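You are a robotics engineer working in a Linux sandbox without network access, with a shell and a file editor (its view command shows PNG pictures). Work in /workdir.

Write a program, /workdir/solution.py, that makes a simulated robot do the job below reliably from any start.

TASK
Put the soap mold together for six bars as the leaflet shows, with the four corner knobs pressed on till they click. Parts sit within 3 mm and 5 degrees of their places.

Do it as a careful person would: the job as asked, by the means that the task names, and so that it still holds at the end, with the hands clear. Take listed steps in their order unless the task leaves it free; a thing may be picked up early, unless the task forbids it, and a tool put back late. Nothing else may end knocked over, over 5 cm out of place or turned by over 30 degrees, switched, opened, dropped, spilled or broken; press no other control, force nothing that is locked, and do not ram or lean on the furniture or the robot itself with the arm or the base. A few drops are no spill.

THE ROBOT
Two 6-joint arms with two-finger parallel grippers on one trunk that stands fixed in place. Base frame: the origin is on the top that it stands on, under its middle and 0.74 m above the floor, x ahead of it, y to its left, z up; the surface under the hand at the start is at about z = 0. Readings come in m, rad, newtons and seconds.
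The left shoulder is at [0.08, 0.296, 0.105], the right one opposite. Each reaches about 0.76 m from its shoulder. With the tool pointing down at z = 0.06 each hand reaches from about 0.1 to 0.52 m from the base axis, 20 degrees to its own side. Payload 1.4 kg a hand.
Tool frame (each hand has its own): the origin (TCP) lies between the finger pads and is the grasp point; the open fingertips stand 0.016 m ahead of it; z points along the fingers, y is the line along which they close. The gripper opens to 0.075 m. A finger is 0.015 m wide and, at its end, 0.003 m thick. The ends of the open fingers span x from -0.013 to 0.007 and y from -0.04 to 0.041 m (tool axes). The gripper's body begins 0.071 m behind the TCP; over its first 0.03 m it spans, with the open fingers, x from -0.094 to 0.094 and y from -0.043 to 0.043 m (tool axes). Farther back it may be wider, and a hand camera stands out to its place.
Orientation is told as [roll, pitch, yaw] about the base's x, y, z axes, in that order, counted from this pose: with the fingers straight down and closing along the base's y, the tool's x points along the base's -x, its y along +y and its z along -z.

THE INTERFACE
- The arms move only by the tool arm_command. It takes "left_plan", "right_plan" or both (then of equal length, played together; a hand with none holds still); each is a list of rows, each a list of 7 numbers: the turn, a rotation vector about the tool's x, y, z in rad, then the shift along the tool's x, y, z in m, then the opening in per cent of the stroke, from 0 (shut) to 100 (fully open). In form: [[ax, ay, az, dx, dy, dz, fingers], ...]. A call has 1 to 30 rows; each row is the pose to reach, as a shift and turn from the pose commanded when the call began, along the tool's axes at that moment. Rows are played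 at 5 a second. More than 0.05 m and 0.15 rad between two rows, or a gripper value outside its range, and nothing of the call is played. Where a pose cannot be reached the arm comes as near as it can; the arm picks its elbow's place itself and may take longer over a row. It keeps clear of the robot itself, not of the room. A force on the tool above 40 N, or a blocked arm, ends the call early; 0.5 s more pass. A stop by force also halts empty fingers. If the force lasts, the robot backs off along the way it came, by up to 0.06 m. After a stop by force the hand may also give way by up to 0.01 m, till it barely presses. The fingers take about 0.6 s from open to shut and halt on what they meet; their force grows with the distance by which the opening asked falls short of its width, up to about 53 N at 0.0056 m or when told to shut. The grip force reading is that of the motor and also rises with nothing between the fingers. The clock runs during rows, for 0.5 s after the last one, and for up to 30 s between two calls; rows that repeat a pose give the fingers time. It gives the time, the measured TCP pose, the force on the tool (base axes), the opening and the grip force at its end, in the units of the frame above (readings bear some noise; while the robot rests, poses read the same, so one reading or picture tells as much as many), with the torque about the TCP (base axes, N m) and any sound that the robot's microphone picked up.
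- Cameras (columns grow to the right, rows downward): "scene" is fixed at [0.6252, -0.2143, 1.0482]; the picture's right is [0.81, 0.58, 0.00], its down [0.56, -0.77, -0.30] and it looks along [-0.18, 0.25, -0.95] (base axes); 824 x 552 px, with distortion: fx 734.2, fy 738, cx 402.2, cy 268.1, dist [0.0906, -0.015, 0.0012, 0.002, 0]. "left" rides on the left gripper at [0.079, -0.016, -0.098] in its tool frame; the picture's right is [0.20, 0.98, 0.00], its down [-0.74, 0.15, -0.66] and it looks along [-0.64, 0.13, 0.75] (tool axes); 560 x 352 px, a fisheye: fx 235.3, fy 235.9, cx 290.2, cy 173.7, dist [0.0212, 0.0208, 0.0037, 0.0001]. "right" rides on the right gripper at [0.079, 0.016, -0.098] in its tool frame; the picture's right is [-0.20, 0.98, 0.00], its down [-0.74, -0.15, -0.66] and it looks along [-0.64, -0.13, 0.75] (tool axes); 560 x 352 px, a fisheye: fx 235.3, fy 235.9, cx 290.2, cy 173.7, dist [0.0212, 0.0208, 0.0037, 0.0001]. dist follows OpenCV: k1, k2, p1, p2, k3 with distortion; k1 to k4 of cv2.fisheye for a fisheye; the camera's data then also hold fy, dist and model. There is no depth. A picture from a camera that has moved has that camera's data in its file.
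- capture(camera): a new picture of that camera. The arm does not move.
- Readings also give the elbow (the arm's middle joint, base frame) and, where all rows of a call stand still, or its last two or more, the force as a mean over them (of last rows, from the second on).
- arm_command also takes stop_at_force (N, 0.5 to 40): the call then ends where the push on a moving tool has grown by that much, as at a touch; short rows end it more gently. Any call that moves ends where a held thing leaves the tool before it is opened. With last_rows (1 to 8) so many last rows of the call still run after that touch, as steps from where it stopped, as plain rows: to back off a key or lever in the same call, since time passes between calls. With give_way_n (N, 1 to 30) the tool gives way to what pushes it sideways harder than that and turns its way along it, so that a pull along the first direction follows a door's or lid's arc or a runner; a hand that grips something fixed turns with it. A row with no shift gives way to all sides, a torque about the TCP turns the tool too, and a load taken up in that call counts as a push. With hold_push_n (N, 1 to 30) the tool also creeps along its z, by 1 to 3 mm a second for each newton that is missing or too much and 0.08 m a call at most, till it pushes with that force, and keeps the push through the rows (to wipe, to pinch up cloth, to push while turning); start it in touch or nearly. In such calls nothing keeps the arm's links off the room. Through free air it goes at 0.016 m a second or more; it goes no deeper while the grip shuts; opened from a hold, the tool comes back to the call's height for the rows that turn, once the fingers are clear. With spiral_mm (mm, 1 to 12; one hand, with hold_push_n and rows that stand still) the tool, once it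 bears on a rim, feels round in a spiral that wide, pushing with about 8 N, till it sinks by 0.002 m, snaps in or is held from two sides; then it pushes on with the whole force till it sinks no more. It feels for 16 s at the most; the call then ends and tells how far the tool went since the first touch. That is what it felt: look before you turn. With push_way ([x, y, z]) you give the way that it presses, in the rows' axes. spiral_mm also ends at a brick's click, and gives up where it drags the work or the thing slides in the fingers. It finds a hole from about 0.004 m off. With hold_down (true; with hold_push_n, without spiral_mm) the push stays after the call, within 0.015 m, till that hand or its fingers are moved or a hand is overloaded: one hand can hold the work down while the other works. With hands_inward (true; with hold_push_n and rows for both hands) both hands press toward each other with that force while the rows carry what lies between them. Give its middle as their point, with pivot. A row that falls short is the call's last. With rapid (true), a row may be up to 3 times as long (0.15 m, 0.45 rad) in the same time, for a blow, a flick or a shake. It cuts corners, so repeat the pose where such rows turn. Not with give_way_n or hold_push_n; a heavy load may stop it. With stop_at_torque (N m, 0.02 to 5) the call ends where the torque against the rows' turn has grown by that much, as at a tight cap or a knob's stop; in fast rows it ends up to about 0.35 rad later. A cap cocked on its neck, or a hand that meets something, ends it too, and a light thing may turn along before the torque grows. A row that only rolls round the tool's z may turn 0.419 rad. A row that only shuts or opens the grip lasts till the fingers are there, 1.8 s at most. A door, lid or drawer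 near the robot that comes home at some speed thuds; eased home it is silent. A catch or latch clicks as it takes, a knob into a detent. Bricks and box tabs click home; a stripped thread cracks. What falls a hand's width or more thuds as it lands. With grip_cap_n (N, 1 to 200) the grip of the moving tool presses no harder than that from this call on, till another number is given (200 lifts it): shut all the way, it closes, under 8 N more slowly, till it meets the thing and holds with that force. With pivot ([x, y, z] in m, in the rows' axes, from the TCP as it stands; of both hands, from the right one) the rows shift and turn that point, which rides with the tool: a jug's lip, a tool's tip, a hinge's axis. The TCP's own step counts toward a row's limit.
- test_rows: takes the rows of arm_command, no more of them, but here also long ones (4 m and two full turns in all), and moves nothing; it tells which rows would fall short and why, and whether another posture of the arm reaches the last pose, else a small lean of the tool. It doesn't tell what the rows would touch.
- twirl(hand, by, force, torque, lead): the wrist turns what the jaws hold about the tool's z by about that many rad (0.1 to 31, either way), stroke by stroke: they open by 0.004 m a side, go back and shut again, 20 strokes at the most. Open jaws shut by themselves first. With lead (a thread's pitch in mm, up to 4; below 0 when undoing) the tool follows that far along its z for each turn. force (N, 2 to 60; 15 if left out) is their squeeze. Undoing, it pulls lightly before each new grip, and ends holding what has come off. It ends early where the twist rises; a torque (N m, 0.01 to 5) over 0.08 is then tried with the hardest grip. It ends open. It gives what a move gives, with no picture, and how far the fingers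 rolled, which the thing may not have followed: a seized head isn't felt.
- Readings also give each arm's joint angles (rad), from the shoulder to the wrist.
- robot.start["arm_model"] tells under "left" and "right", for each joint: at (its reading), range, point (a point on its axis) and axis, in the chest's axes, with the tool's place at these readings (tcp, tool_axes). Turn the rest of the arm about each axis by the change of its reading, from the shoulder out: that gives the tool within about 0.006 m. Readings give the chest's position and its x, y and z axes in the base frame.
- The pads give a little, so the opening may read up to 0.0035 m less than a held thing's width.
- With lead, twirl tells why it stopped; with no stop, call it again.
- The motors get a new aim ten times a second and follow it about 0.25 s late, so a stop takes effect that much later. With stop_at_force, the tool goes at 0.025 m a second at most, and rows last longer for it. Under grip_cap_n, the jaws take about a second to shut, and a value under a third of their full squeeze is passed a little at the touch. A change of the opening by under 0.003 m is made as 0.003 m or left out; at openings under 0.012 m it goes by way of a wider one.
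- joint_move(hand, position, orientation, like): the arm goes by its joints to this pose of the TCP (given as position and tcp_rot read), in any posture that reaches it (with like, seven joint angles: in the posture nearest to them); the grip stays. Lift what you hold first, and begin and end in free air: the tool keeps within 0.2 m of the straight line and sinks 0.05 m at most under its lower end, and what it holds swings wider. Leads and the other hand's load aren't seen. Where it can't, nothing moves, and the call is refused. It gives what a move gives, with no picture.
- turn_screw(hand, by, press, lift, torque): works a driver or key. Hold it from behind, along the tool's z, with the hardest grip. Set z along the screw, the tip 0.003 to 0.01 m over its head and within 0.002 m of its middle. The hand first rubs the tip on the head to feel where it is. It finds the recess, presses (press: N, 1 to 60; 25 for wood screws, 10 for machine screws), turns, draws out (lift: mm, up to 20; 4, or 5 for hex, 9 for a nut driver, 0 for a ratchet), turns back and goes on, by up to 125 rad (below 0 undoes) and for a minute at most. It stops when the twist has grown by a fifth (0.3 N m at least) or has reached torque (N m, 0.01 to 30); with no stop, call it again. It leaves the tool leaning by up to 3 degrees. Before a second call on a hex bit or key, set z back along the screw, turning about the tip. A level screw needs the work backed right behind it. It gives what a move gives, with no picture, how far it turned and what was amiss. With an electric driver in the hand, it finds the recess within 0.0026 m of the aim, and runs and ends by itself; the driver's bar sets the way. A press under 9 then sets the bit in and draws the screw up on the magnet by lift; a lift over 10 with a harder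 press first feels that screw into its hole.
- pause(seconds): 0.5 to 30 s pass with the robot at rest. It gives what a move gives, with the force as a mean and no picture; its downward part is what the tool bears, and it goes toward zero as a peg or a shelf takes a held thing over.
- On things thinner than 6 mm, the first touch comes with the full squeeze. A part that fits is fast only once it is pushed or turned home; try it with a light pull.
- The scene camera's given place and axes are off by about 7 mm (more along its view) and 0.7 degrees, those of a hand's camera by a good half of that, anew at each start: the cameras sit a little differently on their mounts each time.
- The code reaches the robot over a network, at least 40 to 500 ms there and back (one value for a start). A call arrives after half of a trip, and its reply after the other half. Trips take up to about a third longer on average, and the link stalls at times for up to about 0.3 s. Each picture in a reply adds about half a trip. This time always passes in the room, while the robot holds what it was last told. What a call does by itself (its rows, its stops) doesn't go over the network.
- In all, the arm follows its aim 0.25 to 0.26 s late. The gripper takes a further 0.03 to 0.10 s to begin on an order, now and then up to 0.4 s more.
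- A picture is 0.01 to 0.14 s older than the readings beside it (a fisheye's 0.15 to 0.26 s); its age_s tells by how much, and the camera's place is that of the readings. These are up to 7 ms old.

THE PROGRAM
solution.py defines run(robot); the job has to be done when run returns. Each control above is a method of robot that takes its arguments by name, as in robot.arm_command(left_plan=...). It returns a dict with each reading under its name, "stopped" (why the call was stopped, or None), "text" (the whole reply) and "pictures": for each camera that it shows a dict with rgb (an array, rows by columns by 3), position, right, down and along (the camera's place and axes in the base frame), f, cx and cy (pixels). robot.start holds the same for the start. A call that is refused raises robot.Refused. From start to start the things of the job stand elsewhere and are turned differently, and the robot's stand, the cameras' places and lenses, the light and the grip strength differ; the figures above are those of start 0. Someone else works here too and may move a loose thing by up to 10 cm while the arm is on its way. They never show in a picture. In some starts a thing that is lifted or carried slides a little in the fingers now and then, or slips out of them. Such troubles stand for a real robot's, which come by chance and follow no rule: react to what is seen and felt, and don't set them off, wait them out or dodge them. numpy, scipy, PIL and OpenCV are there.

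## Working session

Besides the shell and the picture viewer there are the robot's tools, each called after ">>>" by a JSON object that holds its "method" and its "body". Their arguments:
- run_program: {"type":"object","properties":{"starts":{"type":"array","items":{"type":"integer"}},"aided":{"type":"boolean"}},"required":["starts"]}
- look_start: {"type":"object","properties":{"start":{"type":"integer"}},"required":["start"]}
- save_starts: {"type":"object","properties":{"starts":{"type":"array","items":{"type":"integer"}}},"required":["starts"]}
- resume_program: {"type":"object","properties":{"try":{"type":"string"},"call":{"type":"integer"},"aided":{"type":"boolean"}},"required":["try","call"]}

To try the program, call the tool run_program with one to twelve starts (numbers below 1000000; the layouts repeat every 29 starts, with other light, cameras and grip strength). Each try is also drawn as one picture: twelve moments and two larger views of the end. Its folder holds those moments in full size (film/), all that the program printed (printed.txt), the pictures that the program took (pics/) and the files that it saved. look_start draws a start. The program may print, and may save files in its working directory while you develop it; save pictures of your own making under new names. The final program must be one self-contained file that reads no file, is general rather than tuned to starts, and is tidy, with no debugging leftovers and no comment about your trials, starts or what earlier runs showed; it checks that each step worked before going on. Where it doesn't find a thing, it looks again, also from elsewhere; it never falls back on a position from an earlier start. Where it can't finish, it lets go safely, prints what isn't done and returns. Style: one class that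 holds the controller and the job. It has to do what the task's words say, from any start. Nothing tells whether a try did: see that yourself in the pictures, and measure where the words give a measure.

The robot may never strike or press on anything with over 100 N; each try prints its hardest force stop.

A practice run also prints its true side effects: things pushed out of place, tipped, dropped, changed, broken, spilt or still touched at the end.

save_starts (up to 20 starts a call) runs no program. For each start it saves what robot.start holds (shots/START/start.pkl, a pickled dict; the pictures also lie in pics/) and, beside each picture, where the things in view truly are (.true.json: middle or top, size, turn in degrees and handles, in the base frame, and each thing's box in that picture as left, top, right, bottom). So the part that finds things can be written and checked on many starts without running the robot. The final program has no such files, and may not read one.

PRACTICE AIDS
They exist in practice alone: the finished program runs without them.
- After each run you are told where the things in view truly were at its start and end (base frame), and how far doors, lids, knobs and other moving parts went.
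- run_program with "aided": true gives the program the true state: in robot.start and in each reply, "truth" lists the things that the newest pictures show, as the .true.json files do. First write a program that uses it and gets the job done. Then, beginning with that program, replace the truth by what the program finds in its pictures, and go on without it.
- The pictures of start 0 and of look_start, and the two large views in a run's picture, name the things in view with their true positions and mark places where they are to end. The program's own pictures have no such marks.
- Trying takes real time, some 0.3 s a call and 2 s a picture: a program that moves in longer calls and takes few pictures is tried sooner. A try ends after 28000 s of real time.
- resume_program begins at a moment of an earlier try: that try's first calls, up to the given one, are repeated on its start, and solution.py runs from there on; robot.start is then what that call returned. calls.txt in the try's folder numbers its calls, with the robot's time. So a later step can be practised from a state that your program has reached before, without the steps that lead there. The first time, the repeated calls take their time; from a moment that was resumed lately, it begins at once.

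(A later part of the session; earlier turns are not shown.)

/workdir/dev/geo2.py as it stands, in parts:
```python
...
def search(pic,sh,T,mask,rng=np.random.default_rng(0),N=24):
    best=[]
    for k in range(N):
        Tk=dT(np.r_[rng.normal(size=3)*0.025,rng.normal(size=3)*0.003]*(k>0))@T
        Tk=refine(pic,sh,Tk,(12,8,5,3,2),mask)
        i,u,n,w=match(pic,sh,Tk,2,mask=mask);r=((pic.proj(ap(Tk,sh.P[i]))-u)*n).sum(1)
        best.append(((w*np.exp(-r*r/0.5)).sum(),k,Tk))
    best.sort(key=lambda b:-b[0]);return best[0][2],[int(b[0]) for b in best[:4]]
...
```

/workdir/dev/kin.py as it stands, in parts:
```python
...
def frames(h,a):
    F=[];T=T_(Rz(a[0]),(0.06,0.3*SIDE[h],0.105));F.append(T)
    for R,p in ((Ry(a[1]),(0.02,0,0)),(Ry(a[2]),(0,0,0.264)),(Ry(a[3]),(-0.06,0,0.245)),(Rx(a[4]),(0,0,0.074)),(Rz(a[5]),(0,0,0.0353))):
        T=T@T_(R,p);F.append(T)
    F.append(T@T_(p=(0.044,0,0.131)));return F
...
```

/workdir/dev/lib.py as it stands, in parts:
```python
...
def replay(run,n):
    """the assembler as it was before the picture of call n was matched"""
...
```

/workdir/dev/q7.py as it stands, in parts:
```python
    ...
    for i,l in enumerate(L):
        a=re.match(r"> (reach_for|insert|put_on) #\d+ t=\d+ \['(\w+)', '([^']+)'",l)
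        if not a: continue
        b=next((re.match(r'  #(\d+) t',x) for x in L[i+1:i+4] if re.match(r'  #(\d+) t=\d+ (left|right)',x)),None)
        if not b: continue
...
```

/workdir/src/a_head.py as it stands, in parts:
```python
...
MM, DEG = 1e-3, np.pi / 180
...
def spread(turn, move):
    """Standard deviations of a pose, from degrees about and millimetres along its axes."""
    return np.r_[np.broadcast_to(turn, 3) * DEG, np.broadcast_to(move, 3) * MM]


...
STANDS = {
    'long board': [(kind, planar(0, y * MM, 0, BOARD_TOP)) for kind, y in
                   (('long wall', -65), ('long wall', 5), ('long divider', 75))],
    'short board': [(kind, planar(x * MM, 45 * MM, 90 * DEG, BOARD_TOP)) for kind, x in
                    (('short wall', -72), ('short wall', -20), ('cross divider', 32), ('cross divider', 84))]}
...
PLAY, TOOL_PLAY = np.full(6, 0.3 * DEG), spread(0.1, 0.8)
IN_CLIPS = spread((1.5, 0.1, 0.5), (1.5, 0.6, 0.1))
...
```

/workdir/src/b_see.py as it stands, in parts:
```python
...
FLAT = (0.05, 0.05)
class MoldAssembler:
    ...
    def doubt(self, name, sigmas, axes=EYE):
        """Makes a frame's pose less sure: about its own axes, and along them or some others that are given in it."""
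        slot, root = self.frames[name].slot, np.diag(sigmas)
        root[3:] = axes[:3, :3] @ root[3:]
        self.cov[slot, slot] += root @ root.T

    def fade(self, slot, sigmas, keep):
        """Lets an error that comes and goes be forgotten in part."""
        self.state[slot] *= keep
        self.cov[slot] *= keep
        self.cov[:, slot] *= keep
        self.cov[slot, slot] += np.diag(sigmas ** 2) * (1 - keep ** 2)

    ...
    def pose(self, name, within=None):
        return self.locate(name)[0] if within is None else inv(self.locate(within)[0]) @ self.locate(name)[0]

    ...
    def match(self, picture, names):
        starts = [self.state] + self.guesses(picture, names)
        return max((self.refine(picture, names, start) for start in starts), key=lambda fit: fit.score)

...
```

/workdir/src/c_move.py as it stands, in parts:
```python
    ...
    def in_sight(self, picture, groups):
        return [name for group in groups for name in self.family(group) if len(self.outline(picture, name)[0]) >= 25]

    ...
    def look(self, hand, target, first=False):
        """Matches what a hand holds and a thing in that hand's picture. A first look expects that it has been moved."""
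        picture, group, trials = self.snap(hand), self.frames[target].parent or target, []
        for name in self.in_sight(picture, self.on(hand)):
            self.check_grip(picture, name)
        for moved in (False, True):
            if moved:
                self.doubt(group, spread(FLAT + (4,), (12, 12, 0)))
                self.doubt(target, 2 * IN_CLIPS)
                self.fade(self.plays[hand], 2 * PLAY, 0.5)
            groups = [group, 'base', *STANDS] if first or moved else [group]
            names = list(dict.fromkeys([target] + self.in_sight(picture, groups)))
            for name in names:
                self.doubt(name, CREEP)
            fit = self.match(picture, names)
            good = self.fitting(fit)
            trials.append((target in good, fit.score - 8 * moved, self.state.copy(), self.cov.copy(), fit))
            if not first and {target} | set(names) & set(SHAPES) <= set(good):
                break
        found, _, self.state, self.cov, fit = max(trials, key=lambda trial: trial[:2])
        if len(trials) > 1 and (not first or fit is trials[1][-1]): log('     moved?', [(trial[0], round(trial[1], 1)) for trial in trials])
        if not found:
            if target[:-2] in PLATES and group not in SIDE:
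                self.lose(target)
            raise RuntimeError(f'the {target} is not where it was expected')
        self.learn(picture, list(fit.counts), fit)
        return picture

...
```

View /tmp/a.png

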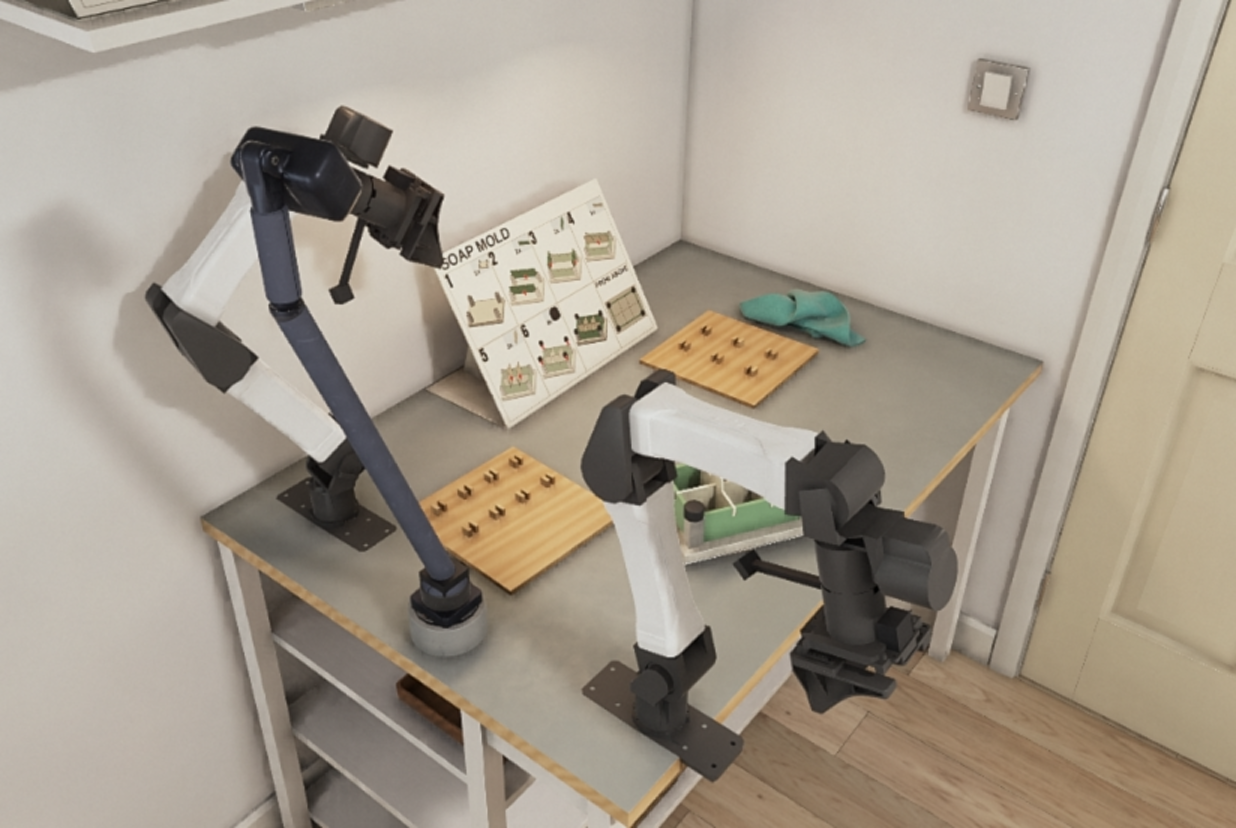

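```bash
cd /workdir; ls runs/045_start511/pics/*.png | tail -4; f=$(ls runs/045_start511/pics/*_{left,right}.png | sort | tail -1); python3 -c "
import cv2;im=cv2.imread('$f');cv2.imwrite('/tmp/a.png',cv2.resize(im,None,fx=1.6,fy=1.6,interpolation=cv2.INTER_CUBIC))"; sed -n '470,$p' runs/045_start501/log.txt | grep -v test_rows | grep -v " scene:" | cut -c1-210; awk '$1>=418 && $1<=434' runs/045_start501/trace.txt
```

```text
runs/045_start511/pics/626_right.png
runs/045_start511/pics/629_right.png
runs/045_start511/pics/640_right.png
runs/045_start511/pics/643_scene.png
> withdraw #506 t=924 ['left']
> withdraw #561 t=937 ['right']
> survey #561 t=937 []
   at base [ 0.359 -0.201] 102 | long board [0.783 0.087] 4 | short board [0.221 0.098] -5 knobs 1
> fit_knob #563 t=948 []
> inspect #563 t=948 ['knob 1']
  #566 t=958 right camera: short_board=0.65/372
     rests 0/8:28 88/15:3 88/15:1 88/15:2 88/15:3 88/15:0 88/15:2 32/15:-0
  #566 t=958 right camera: knob_1=0.94/95
     black 0.26
     face 0.96 52.080246 [ 0.34 -0.79  0.5 ]
   knob plan knob 1 0 None [0.098 0.181 0.009] [-0.    -0.001  1.   ]
!! mishap no hand gets at the knob 1
    r = f(self, *a, **k)                 ~~~~~~~~~~~~~~~^^^^^^
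> withdraw #568 t=958 ['left']
> withdraw #568 t=958 ['right']
  #3 t=966 left camera: left_fingers=0.96/162
  #6 t=966 right camera: right_fingers=0.95/155
> survey #571 t=966 []
   at base [ 0.362 -0.2  ] 102 | long board [0.782 0.093] 5 | short board [0.221 0.098] -5 knobs 1
> fit_knob #573 t=973 []
> inspect #573 t=973 ['knob 1']
  #576 t=984 right camera: short_board=0.65/462
     rests 0/8:27 88/15:7 88/15:5 88/15:1 88/15:2 88/15:4 88/15:3 32/15:1
  #576 t=984 right camera: knob_1=0.91/98
     black 0.25
     face 0.95 49.751335 [ 0.31 -0.77  0.56]
   knob plan knob 1 0 None [0.097 0.177 0.009] [ 0.    -0.001  1.   ]
  #580 t=1000 left camera: knob_1=0.64/121 short_board=0.83/191
     face 0.94 113.10455 [-0.36  0.06  0.93]
> reach_for #580 t=1000 ['left', 'knob 1', 0.046, 0.05]
  #582 t=1002 left camera: knob_1=0.68/120 short_board=0.86/176
  #584 t=1005 left camera: knob_1=0.71/131
     reach miss [-0.2 -1.1  1. ]
> lay_down #588 t=1012 ['left', 'knob 1']
> survey #593 t=1024 []
   at base [ 0.364 -0.201] 102 | long board [0.786 0.091] 5 | short board [0.225 0.098] -5 knobs 1
> fit_knob #595 t=1031 []
> inspect #595 t=1031 ['knob 1']
  #598 t=1043 right camera: short_board=0.73/435
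     rests 0/18:35 88/25:1 88/25:1 88/25:-1 88/25:3 88/25:14 88/25:12
  #598 t=1043 right camera: knob_1=0.93/123
     black 0.25
     face 0.89 46.06881 [ 0.36 -0.5   0.79]
   knob plan knob 1 0.25 right [0.202 0.045 0.018] [-0.002  0.001  1.   ]
> reach_for #598 t=1043 ['right', 'knob 1', 0.046, 0.05]
  #600 t=1049 right camera: knob_1=0.77/125 base=0.66/240 long_wall_0=0.69/35 long_divider_2=0.72/26 short_wall_0=0.90/49 long_board=0.86/22 short_board=0.76/429
  #602 t=1052 right camera: knob_1=0.85/136
     reach miss [ 0.  -0.1 -0.3]
> put_on #606 t=1059 ['right', 'knob 1']
  #608 t=1063 right camera: base=0.83/178 long_wall_0=0.84/131 long_divider_2=0.89/133 short_wall_0=0.79/70 short_wall_1=0.85/21 cross_divider_2=0.87/86 cross_divider_3=0.75/108 long_board=0.67/79 short_board=0
  #611 t=1068 right camera: base=0.79/173 long_wall_0=0.86/138 long_divider_2=0.88/159 short_wall_0=0.84/84 cross_divider_2=0.86/104 cross_divider_3=0.76/120
   aligned [-0.   0.1  0.2 -0.1  0.1 12.3]
   down 0 [-0.   0.   0.3 -0.2 -0.5  3. ]
   #618 arm_command None ['heard: snap']
   pressed 16 True [ 0.2  0.5  0.2 -1.1  1.1 -2.4] [-0.4, -0.2, 14.7]
  #622 t=1084 right camera: knob_1=0.91/127 base=0.72/122 long_wall_0=0.85/120 long_divider_2=0.90/133 short_wall_0=0.78/59 short_wall_1=0.85/34 cross_divider_2=0.94/75 cross_divider_3=0.77/97
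   end knob 1 [ 0.3  0.3 -0.   0.2  0.1  0.1]
> survey #622 t=1084 []
   at base [ 0.36  -0.204] 102 | long board [0.783 0.085] 4 | short board [0.222 0.096] -5 knobs 0
rss 481 calls 624 clock 1090.0 cpu 160.216594624
419 847.2 right [0.2932, -0.2571, 0.3469] [-0.058, -0.895, 0.3] [1.4, 0.3, 5.0] 0.046
420 848.9 right [0.2563, -0.2983, 0.36] [-0.004, -0.946, 0.012] [1.3, 0.7, -0.1] 0.046
421 852.9 left [0.12, 0.1837, 0.0993] [0.04, 0.241, -0.616] [1.0, 0.0, 0.3] 0.075
423 855.5 left [0.1176, 0.1887, 0.0924] [0.052, 0.26, -0.6] [-0.1, -0.9, 0.0] 0.046
425 858.3 left [0.1163, 0.1894, 0.0694] [0.061, 0.256, -0.589] [1.1, 1.1, 0.3] 0.046
427 860.4 left [0.1148, 0.1924, 0.0501] [0.068, 0.251, -0.583] [2.3, -1.2, 5.4] 0.046
428 861.7 left [0.1147, 0.1913, 0.0496] [0.068, 0.25, -0.583] [2.1, 0.3, 14.6] 0.046
429 862.9 left [0.1158, 0.1919, 0.0494] [0.068, 0.249, -0.576] [1.0, -3.9, 16.1] 0.046
430 864.0 left [0.116, 0.1918, 0.0495] [0.071, 0.257, -0.573] [2.2, -4.4, 18.1] 0.0457
433 866.3 left [0.1132, 0.1917, 0.0511] [0.074, 0.267, -0.576] [-0.6, 1.0, -0.6] 0.046
```

View /tmp/a.png

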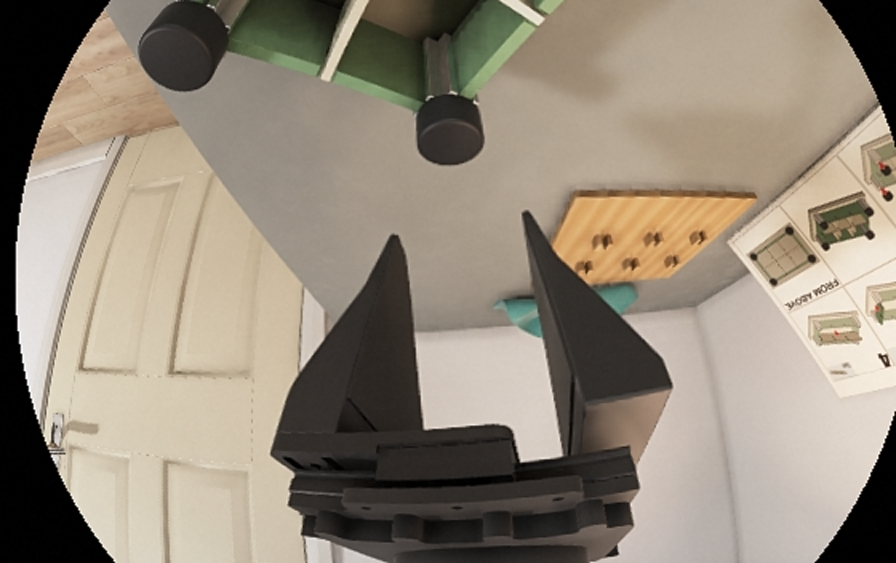

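```bash
cd /workdir/dev; export OMP_NUM_THREADS=1 OPENBLAS_NUM_THREADS=1; cat > q8.py <<'EOF'
from lib import *
run='045_start501'
for n in (422,424,426,496,498,580,582,584):
    m,pic,names=replay(run,n)
    s=m.offsets['left']; p=m.plays['left']
    print(n,'off',(m.state[s]/DEG).round(1),'sd',(np.sqrt(np.diag(m.cov)[s])/DEG).round(2),'play',(m.state[p]/DEG).round(1),'mount',(m.state[m.frames['left camera'].slot]/spread(1,1)).round(1),'tool',(m.state[m.frames['left'].slot]/spread(1,1)).round(1),'j',m.joints['left'].round(2))
EOF
python3 q8.py; cd ..; python3 - <<'EOF'
import cv2,numpy as np
ims=[cv2.imread(f'/workdir/runs/045_start501/o{n}.jpg') for n in (424,582)]
cv2.imwrite('/tmp/a.png',np.vstack(ims))
EOF
grep -n "left camera" runs/045_start501/log.txt | cut -c1-200
```

```text
422 off [-0.9 -2.8  4.4 -6.4  0.9  0.3] sd [0.16 0.32 0.52 0.33 0.23 0.31] play [-0.  0.  0.  0.  0. -0.] mount [ 0.  -0.1  0.1 -0.   1.   1. ] tool [-0.  0.  0.  0. -0. -0.] j [-0.94 -0.16  2.14  1.4   0.04 -0.32]
424 off [-0.9 -2.4  3.6 -5.9  1.   0.5] sd [0.16 0.29 0.45 0.29 0.22 0.3 ] play [-0.5 -0.6 -0.8  0.4  0.5  0.3] mount [-0.  -0.1  0.1 -0.   0.8  1. ] tool [ 0.   0.   0.   0.1 -0.1 -0.6] j [-0.93 -0.15  2.18  1.38  0.04 -0.32]
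426 off [-0.8 -2.3  3.5 -5.9  1.   0.5] sd [0.16 0.29 0.44 0.28 0.22 0.3 ] play [-0.4 -0.4 -0.6  0.3  0.6  0.3] mount [-0.1 -0.1  0.1 -0.   0.8  1. ] tool [ 0.   0.   0.   0.1 -0.2 -0.5] j [-0.94 -0.14  2.25  1.28  0.03 -0.34]
496 off [-0.8 -2.2  3.3 -5.8  1.1  0.5] sd [0.16 0.28 0.43 0.28 0.22 0.3 ] play [-0.2 -0.2 -0.4  0.2  0.3  0.2] mount [-0.1 -0.1  0.1 -0.   0.8  1. ] tool [ 0.   0.   0.   0.1 -0.1 -0.4] j [-0.93 -0.17  2.18  1.38  0.02 -0.35]
498 off [-0.8 -2.2  3.1 -5.7  1.1  0.6] sd [0.16 0.27 0.4  0.26 0.22 0.3 ] play [-0.6 -0.6 -0.8  0.2  0.4  0.4] mount [-0.1 -0.1  0.1  0.   0.8  1. ] tool [ 0.   0.   0.   0.2 -0.2 -0.7] j [-0.93 -0.16  2.19  1.38  0.03 -0.35]
580 off [0. 0. 0. 0. 0. 0.] sd [2.2 2.2 2.2 2.2 2.2 2.2] play [-0.2 -0.2 -0.3  0.1  0.2  0.1] mount [-0.   0.1  0.1 -0.4  0.9  1. ] tool [ 0.   0.   0.   0.1 -0.1 -0.3] j [-1.07 -0.19  2.24  1.27  0.04 -0.35]
582 off [-3.8 -1.8  1.3 -4.   1.8 -3.7] sd [0.79 0.74 0.59 0.46 0.48 0.97] play [-0.2 -0.2 -0.2  0.   0.2  0. ] mount [-0.   0.1  0.  -0.6  0.9  1. ] tool [ 0.  -0.   0.   0.2 -0.3 -0.1] j [-1.   -0.15  2.22  1.33  0.03 -0.29]
584 off [-3.7 -2.1  1.4 -4.1  2.  -3.4] sd [0.73 0.69 0.56 0.41 0.41 0.91] play [-0.2 -0.2 -0.2 -0.   0.2  0.1] mount [-0.1  0.1  0.  -0.6  0.9  1. ] tool [ 0.  -0.   0.   0.1 -0.3 -0. ] j [-1.   -0.14  2.29  1.25  0.03 -0.29]
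2:  #3 t=10 left camera: left_fingers=0.96/162
21:  #3 t=59 left camera: left_fingers=0.96/162
43:  #46 t=111 left camera: long_divider_2=0.85/136 long_board=0.78/212 long_wall_0=0.91/138 long_wall_1=0.90/125
44:  #48 t=114 left camera: long_divider_2=0.76/131 long_board=0.82/325 long_wall_0=0.88/140 long_wall_1=0.89/122
47:  #53 t=123 left camera: long_divider_2=0.81/45
48:  #53 t=123 left camera: long_board=0.80/376 long_wall_0=0.94/130 long_wall_1=0.94/112
50:  #55 t=126 left camera: long_divider_2=0.83/44
51:  #55 t=126 left camera: long_board=0.78/376 long_wall_0=0.97/130 long_wall_1=0.92/111
53:  #57 t=130 left camera: long_divider_2=0.84/43
54:  #57 t=130 left camera: long_board=0.79/382 long_wall_0=0.97/130 long_wall_1=0.90/111
56:  #59 t=133 left camera: long_divider_2=0.76/42
57:  #59 t=133 left camera: long_board=0.79/381 long_wall_0=0.96/131 long_wall_1=0.89/110
59:  #61 t=136 left camera: long_divider_2=0.83/44
60:  #61 t=136 left camera: long_board=0.78/381 long_wall_0=0.95/131 long_wall_1=0.88/109
62:  #63 t=139 left camera: long_divider_2=0.77/55
63:  #63 t=139 left camera: long_board=0.80/381 long_wall_0=0.95/130 long_wall_1=0.87/110
74:  #71 t=159 left camera: long_wall_1=0.90/137 long_board=0.75/247 long_wall_0=0.91/131 long_divider_2=0.87/151
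75:  #73 t=162 left camera: long_wall_1=0.89/148 long_board=0.76/271 long_wall_0=0.91/147 long_divider_2=0.82/166
77:  #82 t=175 left camera: long_wall_1=0.89/90
80:  #85 t=184 left camera: long_wall_1=0.92/91
82:  #85 t=184 left camera: base=0.82/402
83:  #88 t=189 left camera: long_wall_1=0.90/91
84:  #88 t=189 left camera: base=0.84/552
91:  #98 t=207 left camera: long_wall_1=0.95/33
92:  #98 t=207 left camera: base=0.82/708
98:  #105 t=222 left camera: base=0.80/780
100:  #109 t=228 left camera: long_wall_1=0.82/98 base=0.85/606
111:  #113 t=243 left camera: long_wall_0=0.87/125 long_board=0.80/270 long_divider_2=0.79/178
112:  #115 t=246 left camera: long_wall_0=0.85/137 long_board=0.79/285 long_divider_2=0.83/190
114:  #124 t=259 left camera: long_wall_0=0.88/93
116:  #126 t=264 left camera: long_wall_0=0.88/93
118:  #126 t=264 left camera: base=0.85/200 long_wall_1=0.89/88
119:  #129 t=268 left camera: long_wall_0=0.90/93
120:  #129 t=268 left camera: base=0.82/361 long_wall_1=0.92/108
129:  #141 t=289 left camera: base=0.76/750 long_wall_1=0.90/112
132:  #145 t=300 left camera: base=0.76/749 long_wall_1=0.90/80
134:  #149 t=306 left camera: long_wall_0=0.74/85 base=0.79/445 long_wall_1=0.91/115
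202:  #216 t=434 left camera: long_divider_2=0.85/155 long_board=0.77/329
203:  #218 t=437 left camera: long_divider_2=0.84/170 long_board=0.76/354
205:  #227 t=449 left camera: long_divider_2=0.77/92
208:  #230 t=458 left camera: long_divider_2=0.92/98
210:  #230 t=458 left camera: base=0.84/236 long_wall_0=0.93/111 long_wall_1=0.84/104 short_wall_0=0.94/43 short_wall_1=0.86/43
211:  #233 t=463 left camera: long_divider_2=0.92/98
212:  #233 t=463 left camera: base=0.83/320 long_wall_0=0.89/99 long_wall_1=0.87/97 short_wall_0=0.91/139 short_wall_1=0.78/45
216:  #240 t=477 left camera: long_divider_2=0.91/74
217:  #240 t=477 left camera: base=0.79/446 long_wall_0=0.84/89 long_wall_1=0.84/92 short_wall_0=0.89/167
222:  #246 t=492 left camera: long_divider_2=0.94/31
223:  #246 t=492 left camera: base=0.71/577 long_wall_0=0.77/52 long_wall_1=0.82/65 short_wall_0=0.81/207
226:  #251 t=500 left camera: long_divider_2=0.87/115 base=0.78/381 long_wall_0=0.92/101 long_wall_1=0.83/99 short_wall_0=0.79/147 short_wall_1=0.81/38
290:  #318 t=629 left camera: long_board=0.79/345
387:  #422 t=853 left camera: knob_1=0.80/114 base=0.76/23 short_board=0.55/290
390:  #424 t=856 left camera: knob_1=0.84/117 base=0.72/40 short_board=0.46/255
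391:  #426 t=858 left camera: knob_1=0.83/128
462:  #496 t=913 left camera: knob_1=0.79/117 base=0.70/47 short_board=0.53/255
465:  #498 t=916 left camera: knob_1=0.81/119 base=0.63/47 short_board=0.54/241
466:  #500 t=919 left camera: knob_1=0.83/128
540:  #3 t=966 left camera: left_fingers=0.96/162
556:  #580 t=1000 left camera: knob_1=0.64/121 short_board=0.83/191
559:  #582 t=1002 left camera: knob_1=0.68/120 short_board=0.86/176
560:  #584 t=1005 left camera: knob_1=0.71/131
```

View /tmp/a.png

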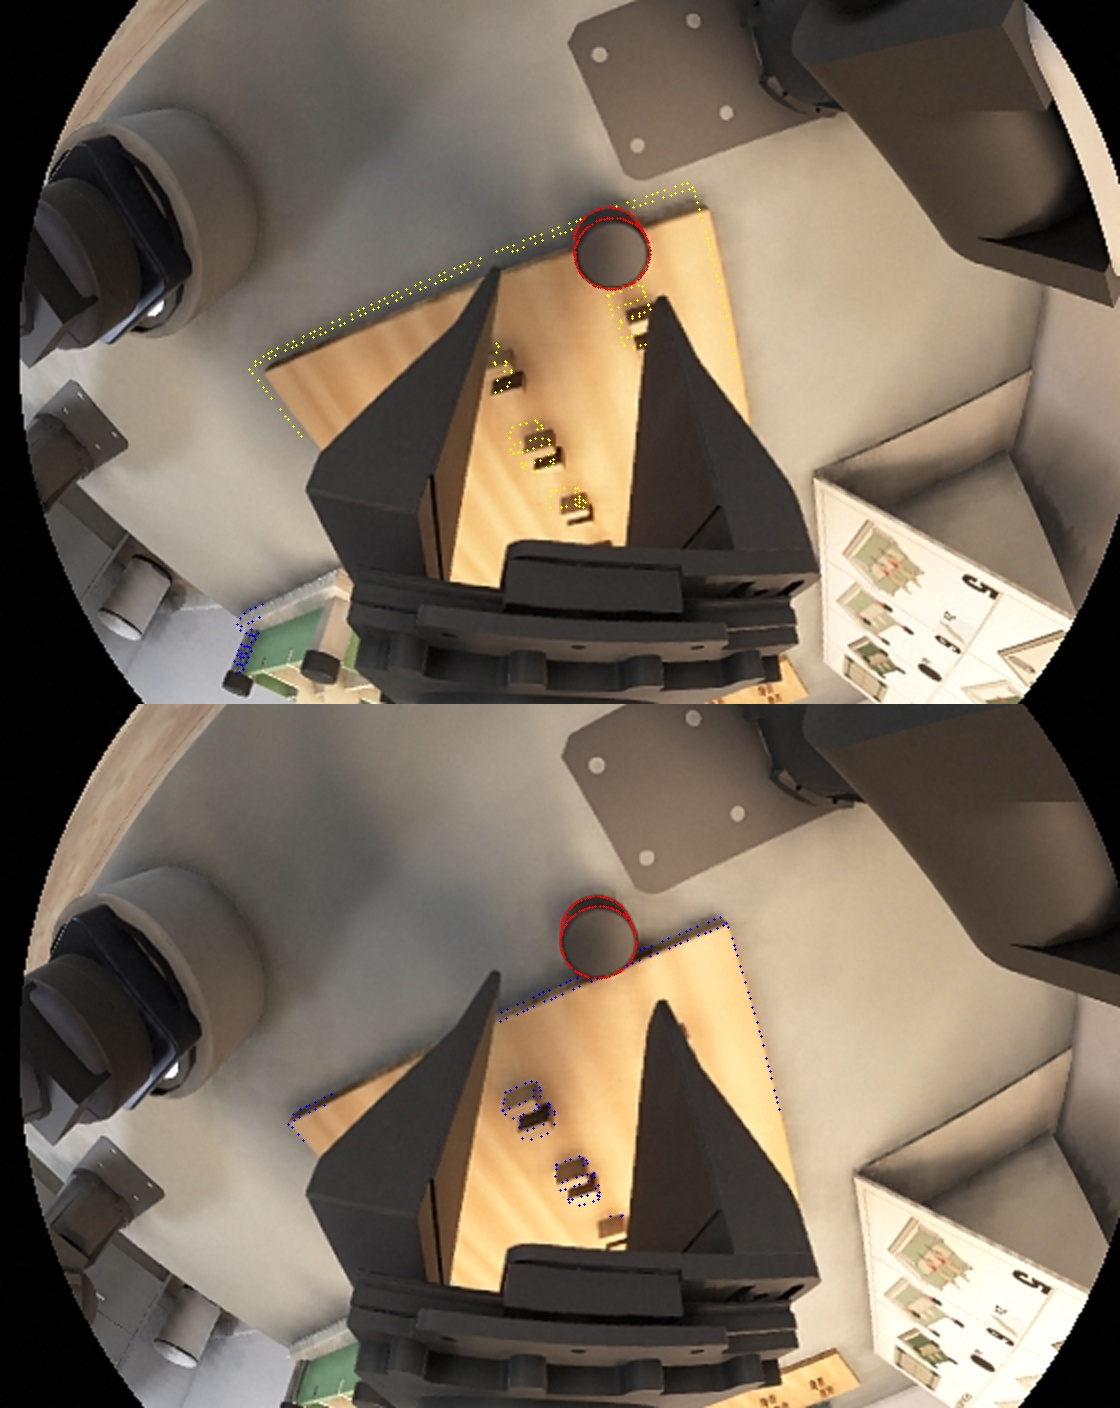

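```bash
cd /workdir/dev; export OMP_NUM_THREADS=1 OPENBLAS_NUM_THREADS=1; cat > q9.py <<'EOF'
from lib import *
def trial(run,n,hand,target):
    out=[]
    for label,k,g in (('stay',0,0),('moved',2,1),('play3',3,0),('play5',5,0),('play7',7,0),('both4',4,1),('both6',6,1)):
        m,pic,names=replay(run,n); group=m.frames[target].parent or target
        h0=m.pose(hand); r0=m.pose(target,hand)
        if g: m.doubt(group, spread(FLAT + (4,), (12, 12, 0))); m.doubt(target,2*IN_CLIPS)
        if k: m.fade(m.plays[hand],k*PLAY,0.5)
        names=list(dict.fromkeys([target] + m.in_sight(pic, [group,'base',*STANDS])))
        f=m.match(pic,names); m.state=f.state
        print(run,n,label,round(f.score),' '.join(f'{a.replace(" ","_")}={f.quality[a]:.2f}/{f.counts[a]}' for a in names),((m.pose(hand)-h0)[:3,3]/MM).round(0),((m.pose(target,hand)-r0)[:3,3]/MM).round(0))
trial('045_start501',422,'left','knob 1')
trial('045_start501',496,'left','knob 1')
EOF
python3 q9.py; cd ..; sed -n 315,385p runs/045_start502/log.txt | grep -v test_rows | grep -v " scene:" | cut -c1-200
```

```text
045_start501 422 stay 31 knob_1=0.83/113 base=0.73/30 short_board=0.65/259 [-6. -9.  9.] [-3. 16.  8.]
045_start501 422 moved 55 knob_1=0.82/113 base=0.69/26 short_board=0.72/254 [-8. -8. 11.] [-4. 16.  9.]
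045_start501 422 play3 63 knob_1=0.82/112 base=0.78/26 short_board=0.70/254 [-9. -9. 10.] [-4. 16.  9.]
045_start501 422 play5 74 knob_1=0.80/111 base=0.81/27 short_board=0.75/256 [-10.  -9.  11.] [-4. 16. 10.]
045_start501 422 play7 76 knob_1=0.79/111 base=0.81/26 short_board=0.76/255 [-11. -10.  11.] [-4. 16. 10.]
045_start501 422 both4 71 knob_1=0.79/111 base=0.79/26 short_board=0.75/256 [-9. -9. 12.] [-4. 16. 10.]
045_start501 422 both6 76 knob_1=0.78/111 base=0.81/26 short_board=0.76/257 [-10.  -9.  11.] [-4. 16. 10.]
045_start501 496 stay 20 knob_1=0.40/121 base=0.67/47 short_board=0.52/250 [-2. -4.  5.] [-1.  6.  4.]
045_start501 496 moved 49 knob_1=0.78/118 base=0.70/48 short_board=0.54/255 [-3. -5.  6.] [-6. 12.  4.]
045_start501 496 play3 69 knob_1=0.78/117 base=0.76/47 short_board=0.73/235 [-9. -5.  5.] [-6. 12.  4.]
045_start501 496 play5 76 knob_1=0.78/115 base=0.78/48 short_board=0.75/237 [-10.  -6.   6.] [-6. 12.  5.]
045_start501 496 play7 78 knob_1=0.78/115 base=0.76/48 short_board=0.75/236 [-10.  -6.   6.] [-6. 12.  5.]
045_start501 496 both4 72 knob_1=0.78/115 base=0.76/46 short_board=0.74/237 [-9. -5.  6.] [-6. 12.  4.]
045_start501 496 both6 77 knob_1=0.77/116 base=0.78/48 short_board=0.76/235 [-10.  -6.   6.] [-7. 12.  5.]
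   at base [ 0.449 -0.162] 118 | long board [0.783 0.101] -1 | short board [0.233 0.094] -0 knobs 3
> fit_knob #345 t=680 []
> inspect #345 t=680 ['knob 3']
  #347 t=688 right camera: long_board=0.89/71 short_board=0.72/440
     rests 0/8:7 88/15:18 88/15:6 88/15:3 88/15:6 88/15:2 88/15:5 32/15:1
  #347 t=688 right camera: knob_3=0.67/113
     black 0.2
   knob plan knob 3 0 None [0.102 0.051 0.015] [ 1.    -0.003  0.016]
     moved? [(True, np.float64(54.0)), (True, np.float64(55.5))]
  #349 t=696 right camera: knob_3=0.72/83 short_board=0.77/243
> reach_for #349 t=696 ['right', 'knob 3', 0.046, 0.05]
  #351 t=699 right camera: knob_3=0.74/83 short_board=0.77/244
  #353 t=701 right camera: knob_3=0.65/90
     reach miss [-0.   0.4  5.6]
!! mishap the right hand does not get at the knob 3
    self.reach_for(hand, part, grip, gap, height)    r = f(self, *a, **k)
> withdraw #359 t=706 ['left']
> withdraw #359 t=706 ['right']
> survey #368 t=718 []
   at base [ 0.449 -0.161] 118 | long board [0.783 0.102] -1 | short board [0.233 0.094] -0 knobs 3
> fit_knob #370 t=723 []
> inspect #370 t=723 ['knob 1']
  #372 t=733 right camera: base=0.78/143 short_wall_0=0.76/38 long_board=0.84/84 short_board=0.81/433
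     rests 0/18:33 88/25:6 88/25:13 88/25:12 88/25:-3 88/25:1 88/25:1 32/15:7
  #372 t=733 right camera: knob_1=0.87/131
     black 0.28
     face 0.95 48.969925 [-0.53 -0.39  0.75]
   knob plan knob 1 0.25 right [0.12  0.144 0.019] [-0.002  0.     1.   ]
> reach_for #372 t=733 ['right', 'knob 1', 0.046, 0.05]
  #374 t=739 right camera: knob_1=0.86/130 short_board=0.73/499
  #376 t=741 right camera: knob_1=0.85/139
     reach miss [ 0.  -0.4 -0.5]
> put_on #380 t=748 ['right', 'knob 1']
  #383 t=758 right camera: base=0.75/271 long_wall_0=0.88/76 long_wall_1=0.92/174 long_divider_2=0.89/143 short_wall_0=0.87/46 cross_divider_2=0.92/95 cross_divider_3=0.86/84 long_board=0.82/183
  #386 t=762 right camera: base=0.75/298 long_wall_0=0.89/72 long_wall_1=0.92/197 long_divider_2=0.88/141 short_wall_0=0.87/50 cross_divider_2=0.91/98 cross_divider_3=0.92/85
   aligned [ 0.1 -0.1 -0.   0.3  0.1 12.8]
   down 0 [ 0.1 -0.  -0.   0.   0.3  2.8]
   #395 arm_command None ['heard: snap']
   pressed 24 True [ 0.  -1.   0.   2.8 -0.  -4.2] [1.3, -0.6, 23.3]
  #399 t=781 right camera: knob_1=0.94/135 base=0.74/235 long_wall_0=0.87/70 long_wall_1=0.95/160 long_divider_2=0.89/151 short_wall_0=0.87/47 short_wall_1=0.83/37 cross_divider_2=0.93/96 cross_divide
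   end knob 1 [ 0.2 -0.4  0.  -0.   0.1  0.1]
> survey #399 t=781 []
   at base [ 0.449 -0.161] 118 | long board [0.783 0.102] -1 | short board [0.233 0.094] -0 knobs 2
> fit_knob #401 t=786 []
> inspect #401 t=786 ['knob 3']
  #403 t=794 right camera: long_board=0.88/76 short_board=0.79/442
     rests 0/8:9 88/15:17 88/15:6 88/15:8 88/15:9 88/15:5 88/15:6 32/15:3
  #403 t=794 right camera: knob_3=0.65/112
     black 0.23
   knob plan knob 3 0 None [0.101 0.049 0.015] [1.    0.007 0.022]
  #405 t=802 right camera: knob_3=0.60/83 short_board=0.75/242
> reach_for #405 t=802 ['right', 'knob 3', 0.046, 0.05]
  #407 t=804 right camera: knob_3=0.62/83 short_board=0.75/254
  #409 t=806 right camera: knob_3=0.59/88
     reach miss [0.1 0.4 4.3]
!! mishap the right hand does not get at the knob 3
    self.reach_for(hand, part, grip, gap, height)    r = f(self, *a, **k)
> withdraw #415 t=811 ['left']
> withdraw #415 t=811 ['right']
> survey #424 t=822 []
```

```bash
cd /workdir/dev; export OMP_NUM_THREADS=1 OPENBLAS_NUM_THREADS=1; cat > q10.py <<'EOF'
from lib import *
import re
def log(*a): pass
cases=[]
for f in sorted(glob.glob('/workdir/runs/045_*/log.txt')+glob.glob('/workdir/runs/041_*/log.txt')):
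    L=open(f).read().split('\n')
    for i,l in enumerate(L):
        a=re.match(r"> (reach_for|insert|put_on) #\d+ t=\d+ \['(\w+)', '([^']+)'",l)
        if not a: continue
        b=next((re.match(r'  #(\d+) t',x) for x in L[i+1:i+4] if re.match(r'  #(\d+) t=\d+ (left|right)',x)),None)
        if b and a[1]=='reach_for' and 'knob' in a[3]: cases.append((f.split('/')[-2],int(b[1]),a[2],a[3]))
part=int(sys.argv[1])
for run,n,hand,target in cases[part::2]:
    res=[]
    for label,k,g in (('stay',0,0),('moved',2,1),('both4',4,1),('play5',5,0)):
        m,pic,names=replay(run,n); group=m.frames[target].parent or target
        if g: m.doubt(group, spread(FLAT + (4,), (12, 12, 0))); m.doubt(target,2*IN_CLIPS)
        if k: m.fade(m.plays[hand],k*PLAY,0.5)
        names=list(dict.fromkeys([target] + m.in_sight(pic, [group,'base',*STANDS])))
        f=m.match(pic,names); m.state=f.state
        res.append((f.score,m.pose(hand,target)[:3,3],m.pose(hand)[:3,3],f.quality.get('short board',0)))
    best=max(res,key=lambda r:r[0])
    print(run[4:],n,hand,m.pose(target)[:2,3].round(2),[round(r[0]) for r in res],'rel',[round(norm(r[1]-best[1])/MM,1) for r in res],'abs',[round(norm(r[2]-best[2])/MM,1) for r in res],[round(r[3],2) for r in res],flush=True)
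EOF
(timeout 570 python3 q10.py 0 > /tmp/q_0.txt 2>&1 &  timeout 570 python3 q10.py 1 > /tmp/q_1.txt 2>&1; wait); cat /tmp/q_[01].txt | sed 's/np.float[0-9]*(\([^)]*\))/\1/g' > /tmp/q.txt; wc -l /tmp/q.txt; python3 - <<'EOF'
import re
for l in open('/tmp/q.txt'):
    s=eval(re.search(r'\] (\[[-\d, ]+\]) rel',l)[1])
    if max(s)-s[0]>8: print(l.strip())
EOF
```

```text
139 /tmp/q.txt
start501 498 left [0.12 0.19] [51, 46, 73, 51] rel [0.9, 1.0, 0.0, 2.1] abs [6.2, 6.7, 0.0, 4.5] [0.54, 0.49, 0.77, 0.56]
start481 422 right [0.3 0. ] [225, 234, 232, 229] rel [3.5, 0.0, 0.0, 3.4] abs [0.2, 0.0, 0.0, 0.1] [0.74, 0.75, 0.74, 0.75]
start501 424 left [0.12 0.19] [44, 46, 70, 50] rel [1.8, 1.5, 0.0, 1.1] abs [8.7, 9.8, 0.0, 5.3] [0.46, 0.46, 0.75, 0.51]
start502 374 right [0.12 0.14] [122, 128, 131, 128] rel [1.3, 0.5, 0.0, 0.9] abs [0.6, 0.7, 0.0, 0.4] [0.73, 0.73, 0.74, 0.74]
start510 300 right [0.12 0.  ] [107, 138, 140, 107] rel [4.3, 0.1, 0.0, 4.4] abs [5.6, 0.4, 0.0, 5.6] [0.49, 0.65, 0.65, 0.48]
```

```bash
cd /workdir; sed -i 's/self.fade(self.plays\[hand\], 2 \* PLAY, 0.5)/self.fade(self.plays[hand], 4 * PLAY, 0.5)/' src/c_move.py; sed -n 385,410p runs/045_start502/log.txt | grep -v test_rows | grep -v " scene:" | cut -c1-200; awk '($1>=348 && $1<=361)||($1>=404 && $1<=416)' runs/045_start502/trace.txt; sed -n 440,490p runs/045_start511/log.txt | grep -v test_rows | grep -v " scene:" | cut -c1-200;  python3 - <<'EOF'
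import cv2,numpy as np
ims=[cv2.imread(f'/workdir/runs/045_start502/o{n}.jpg') for n in (353,409)]
import glob
ims+= [cv2.imread(f) for f in sorted(glob.glob('/workdir/runs/045_start502/m*right.jpg'))]
ims=[im[100:604,200:920] for im in ims]
cv2.imwrite('/tmp/a.png',np.vstack([np.hstack(ims[:2]),np.hstack(ims[2:4])]))
EOF
```

```text
> survey #424 t=822 []
   at base [ 0.449 -0.161] 118 | long board [0.784 0.102] -1 | short board [0.233 0.094] -0 knobs 2
> fit_knob #426 t=828 []
> inspect #426 t=828 ['knob 2']
  #428 t=836 right camera: long_board=0.84/103 short_board=0.72/482
     rests 0/8:1 88/15:0 88/15:6 88/15:11 88/15:2 88/15:12 88/15:8 0/18:2 88/25:-3 88/25:4 88/25:2 88/25:5 88/25:6 88/25:1 32/15:28
  #428 t=836 right camera: knob_2=0.80/126
     black 0.28
     face 0.92 48.43515 [-0.4  -0.77  0.5 ]
   knob plan knob 2 0 None [0.358 0.154 0.015] [ 0.509 -0.019  0.86 ]
  #431 t=849 left camera: knob_2=0.78/115 base=0.70/136 short_wall_0=0.88/56 cross_divider_2=0.77/52 cross_divider_3=0.74/46 short_board=0.76/233
     face 0.97 43.12626 [-0.77  0.24  0.59]
> reach_for #431 t=849 ['left', 'knob 2', 0.046, 0.05]
  #433 t=852 left camera: knob_2=0.76/115 base=0.70/232 long_wall_0=0.81/25 short_wall_0=0.87/63 cross_divider_2=0.76/58 cross_divider_3=0.73/46 short_board=0.79/240
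  #435 t=855 left camera: knob_2=0.76/130
     reach miss [-0.  0.  0.]
> lay_down #439 t=861 ['left', 'knob 2']
> survey #445 t=875 []
348 696.5 right [0.1137, 0.0385, 0.0801] [0.187, 0.524, 0.12] [-0.5, -1.9, 0.0] 0.0456
350 698.8 right [0.1129, 0.0404, 0.077] [0.176, 0.53, 0.115] [0.3, -0.3, 0.1] 0.0456
352 701.2 right [0.1071, 0.0427, 0.0569] [0.171, 0.534, 0.115] [0.4, -0.3, 0.9] 0.0456
354 703.3 right [0.1025, 0.0461, 0.0346] [0.181, 0.536, 0.129] [-0.1, -1.3, 2.0] 0.0456
355 704.3 right [0.1009, 0.0477, 0.034] [0.188, 0.543, 0.126] [2.8, -1.1, 4.3] 0.0456
356 705.3 right [0.0998, 0.0479, 0.0334] [0.192, 0.552, 0.126] [2.1, 0.6, 7.4] 0.0456
357 706.4 right [0.0996, 0.048, 0.0333] [0.188, 0.551, 0.122] [2.8, -0.1, 7.0] 0.0456
360 708.3 right [0.1001, 0.0477, 0.0343] [0.185, 0.553, 0.113] [0.6, 0.1, 0.3] 0.0456
404 801.8 right [0.1141, 0.0419, 0.0749] [0.197, 0.511, 0.134] [-1.5, -1.5, -0.3] 0.0459
406 804.1 right [0.1133, 0.0402, 0.0746] [0.183, 0.524, 0.128] [0.0, 1.5, -0.5] 0.0459
408 806.3 right [0.1079, 0.0411, 0.0571] [0.18, 0.525, 0.133] [0.3, -0.4, 0.4] 0.0459
410 808.1 right [0.1021, 0.0445, 0.0364] [0.173, 0.529, 0.141] [0.3, 0.4, 1.5] 0.0459
411 809.2 right [0.1011, 0.0452, 0.034] [0.175, 0.527, 0.14] [1.7, 0.7, 3.8] 0.0459
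412 810.2 right [0.0999, 0.0459, 0.0336] [0.183, 0.536, 0.141] [2.1, 1.0, 6.0] 0.0457
413 811.2 right [0.0998, 0.0458, 0.0336] [0.183, 0.536, 0.143] [3.0, 0.4, 5.8] 0.0457
416 813.0 right [0.1002, 0.0452, 0.0345] [0.178, 0.539, 0.138] [-1.0, -0.8, -0.3] 0.0459
   down 0 [-0.3  0.3  0.1  0.  -0.8  4.4]
   #514 arm_command None ['heard: snap']
   pressed 20 True [-0.1  0.5  0.  -1.3 -0.3 -3.6] [-3.0, 0.3, 18.1]
  #518 t=1027 right camera: knob_2=0.95/127 base=0.76/167 long_wall_0=0.86/52 long_wall_1=0.78/103 long_divider_2=0.83/85 short_wall_1=0.86/63 cross_divider_3=0.93/123
   end knob 2 [ 0.   0.3 -0.   0.2 -0.1  0.4]
> survey #518 t=1027 []
   at base [ 0.427 -0.167] 148 | long board [0.803 0.081] 1 | short board [0.222 0.087] -5 knobs 1
> fit_knob #520 t=1034 []
> inspect #520 t=1034 ['knob 3']
  #522 t=1041 left camera: long_board=0.86/181 short_board=0.88/65
     rests 0/8:4 88/15:5 88/15:4 88/15:1 88/15:6 88/15:3 88/15:3
  #522 t=1041 left camera: knob_3=0.53/72
     black 0.48
   knob plan knob 3 0 None [0.376 0.257 0.015] [-0.106  0.994  0.033]
!! mishap no hand gets at the knob 3
    r = f(self, *a, **k)                 ~~~~~~~~~~~~~~~^^^^^^
> withdraw #524 t=1041 ['left']
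> withdraw #530 t=1049 ['right']
> survey #530 t=1049 []
   at base [ 0.427 -0.167] 148 | long board [0.803 0.081] 1 | short board [0.222 0.087] -5 knobs 1
> fit_knob #532 t=1052 []
> inspect #532 t=1052 ['knob 3']
  #535 t=1066 right camera: long_board=0.87/189 short_board=0.74/149
     rests 0/8:-0 88/15:5 88/15:5 88/15:-2 88/15:4 88/15:4 88/15:6
  #535 t=1066 right camera: knob_3=0.61/59
     black 0.99
> survey #535 t=1066 []
   at base [ 0.427 -0.166] 148 | long board [0.802 0.081] 1 | short board [0.221 0.087] -5 knobs 1
> inspect #539 t=1082 ['knob 3']
  #542 t=1091 left camera: long_board=0.81/275
     rests 0/8:-12 88/15:-10 88/15:-12 88/15:-13 88/15:-7 88/15:-7 88/15:-12
  #546 t=1109 right camera: base=0.74/253 long_wall_0=0.92/67 long_wall_1=0.84/42 long_divider_2=0.75/51 short_wall_0=0.92/39 cross_divider_2=0.89/56 cross_divider_3=0.86/53 long_board=0.80/92 short_b
> inspect #546 t=1109 ['knob 3']
  #548 t=1115 right camera: long_board=0.88/64 short_board=0.72/474
     rests 0/9:10 88/15:12 88/15:4 88/15:4 88/15:3 88/15:-2 88/15:2 0/19:1 88/25:6 88/25:1 88/25:1 88/25:1 88/25:-2 88/25:2 32/15:26
  #548 t=1115 right camera: knob_3=0.83/110
     black 0.27
   knob plan knob 3 0 None [0.176 0.22  0.015] [0.027 0.493 0.869]
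  #552 t=1136 left camera: knob_3=0.88/122 base=0.61/90 long_board=0.81/190 short_board=0.71/473
```

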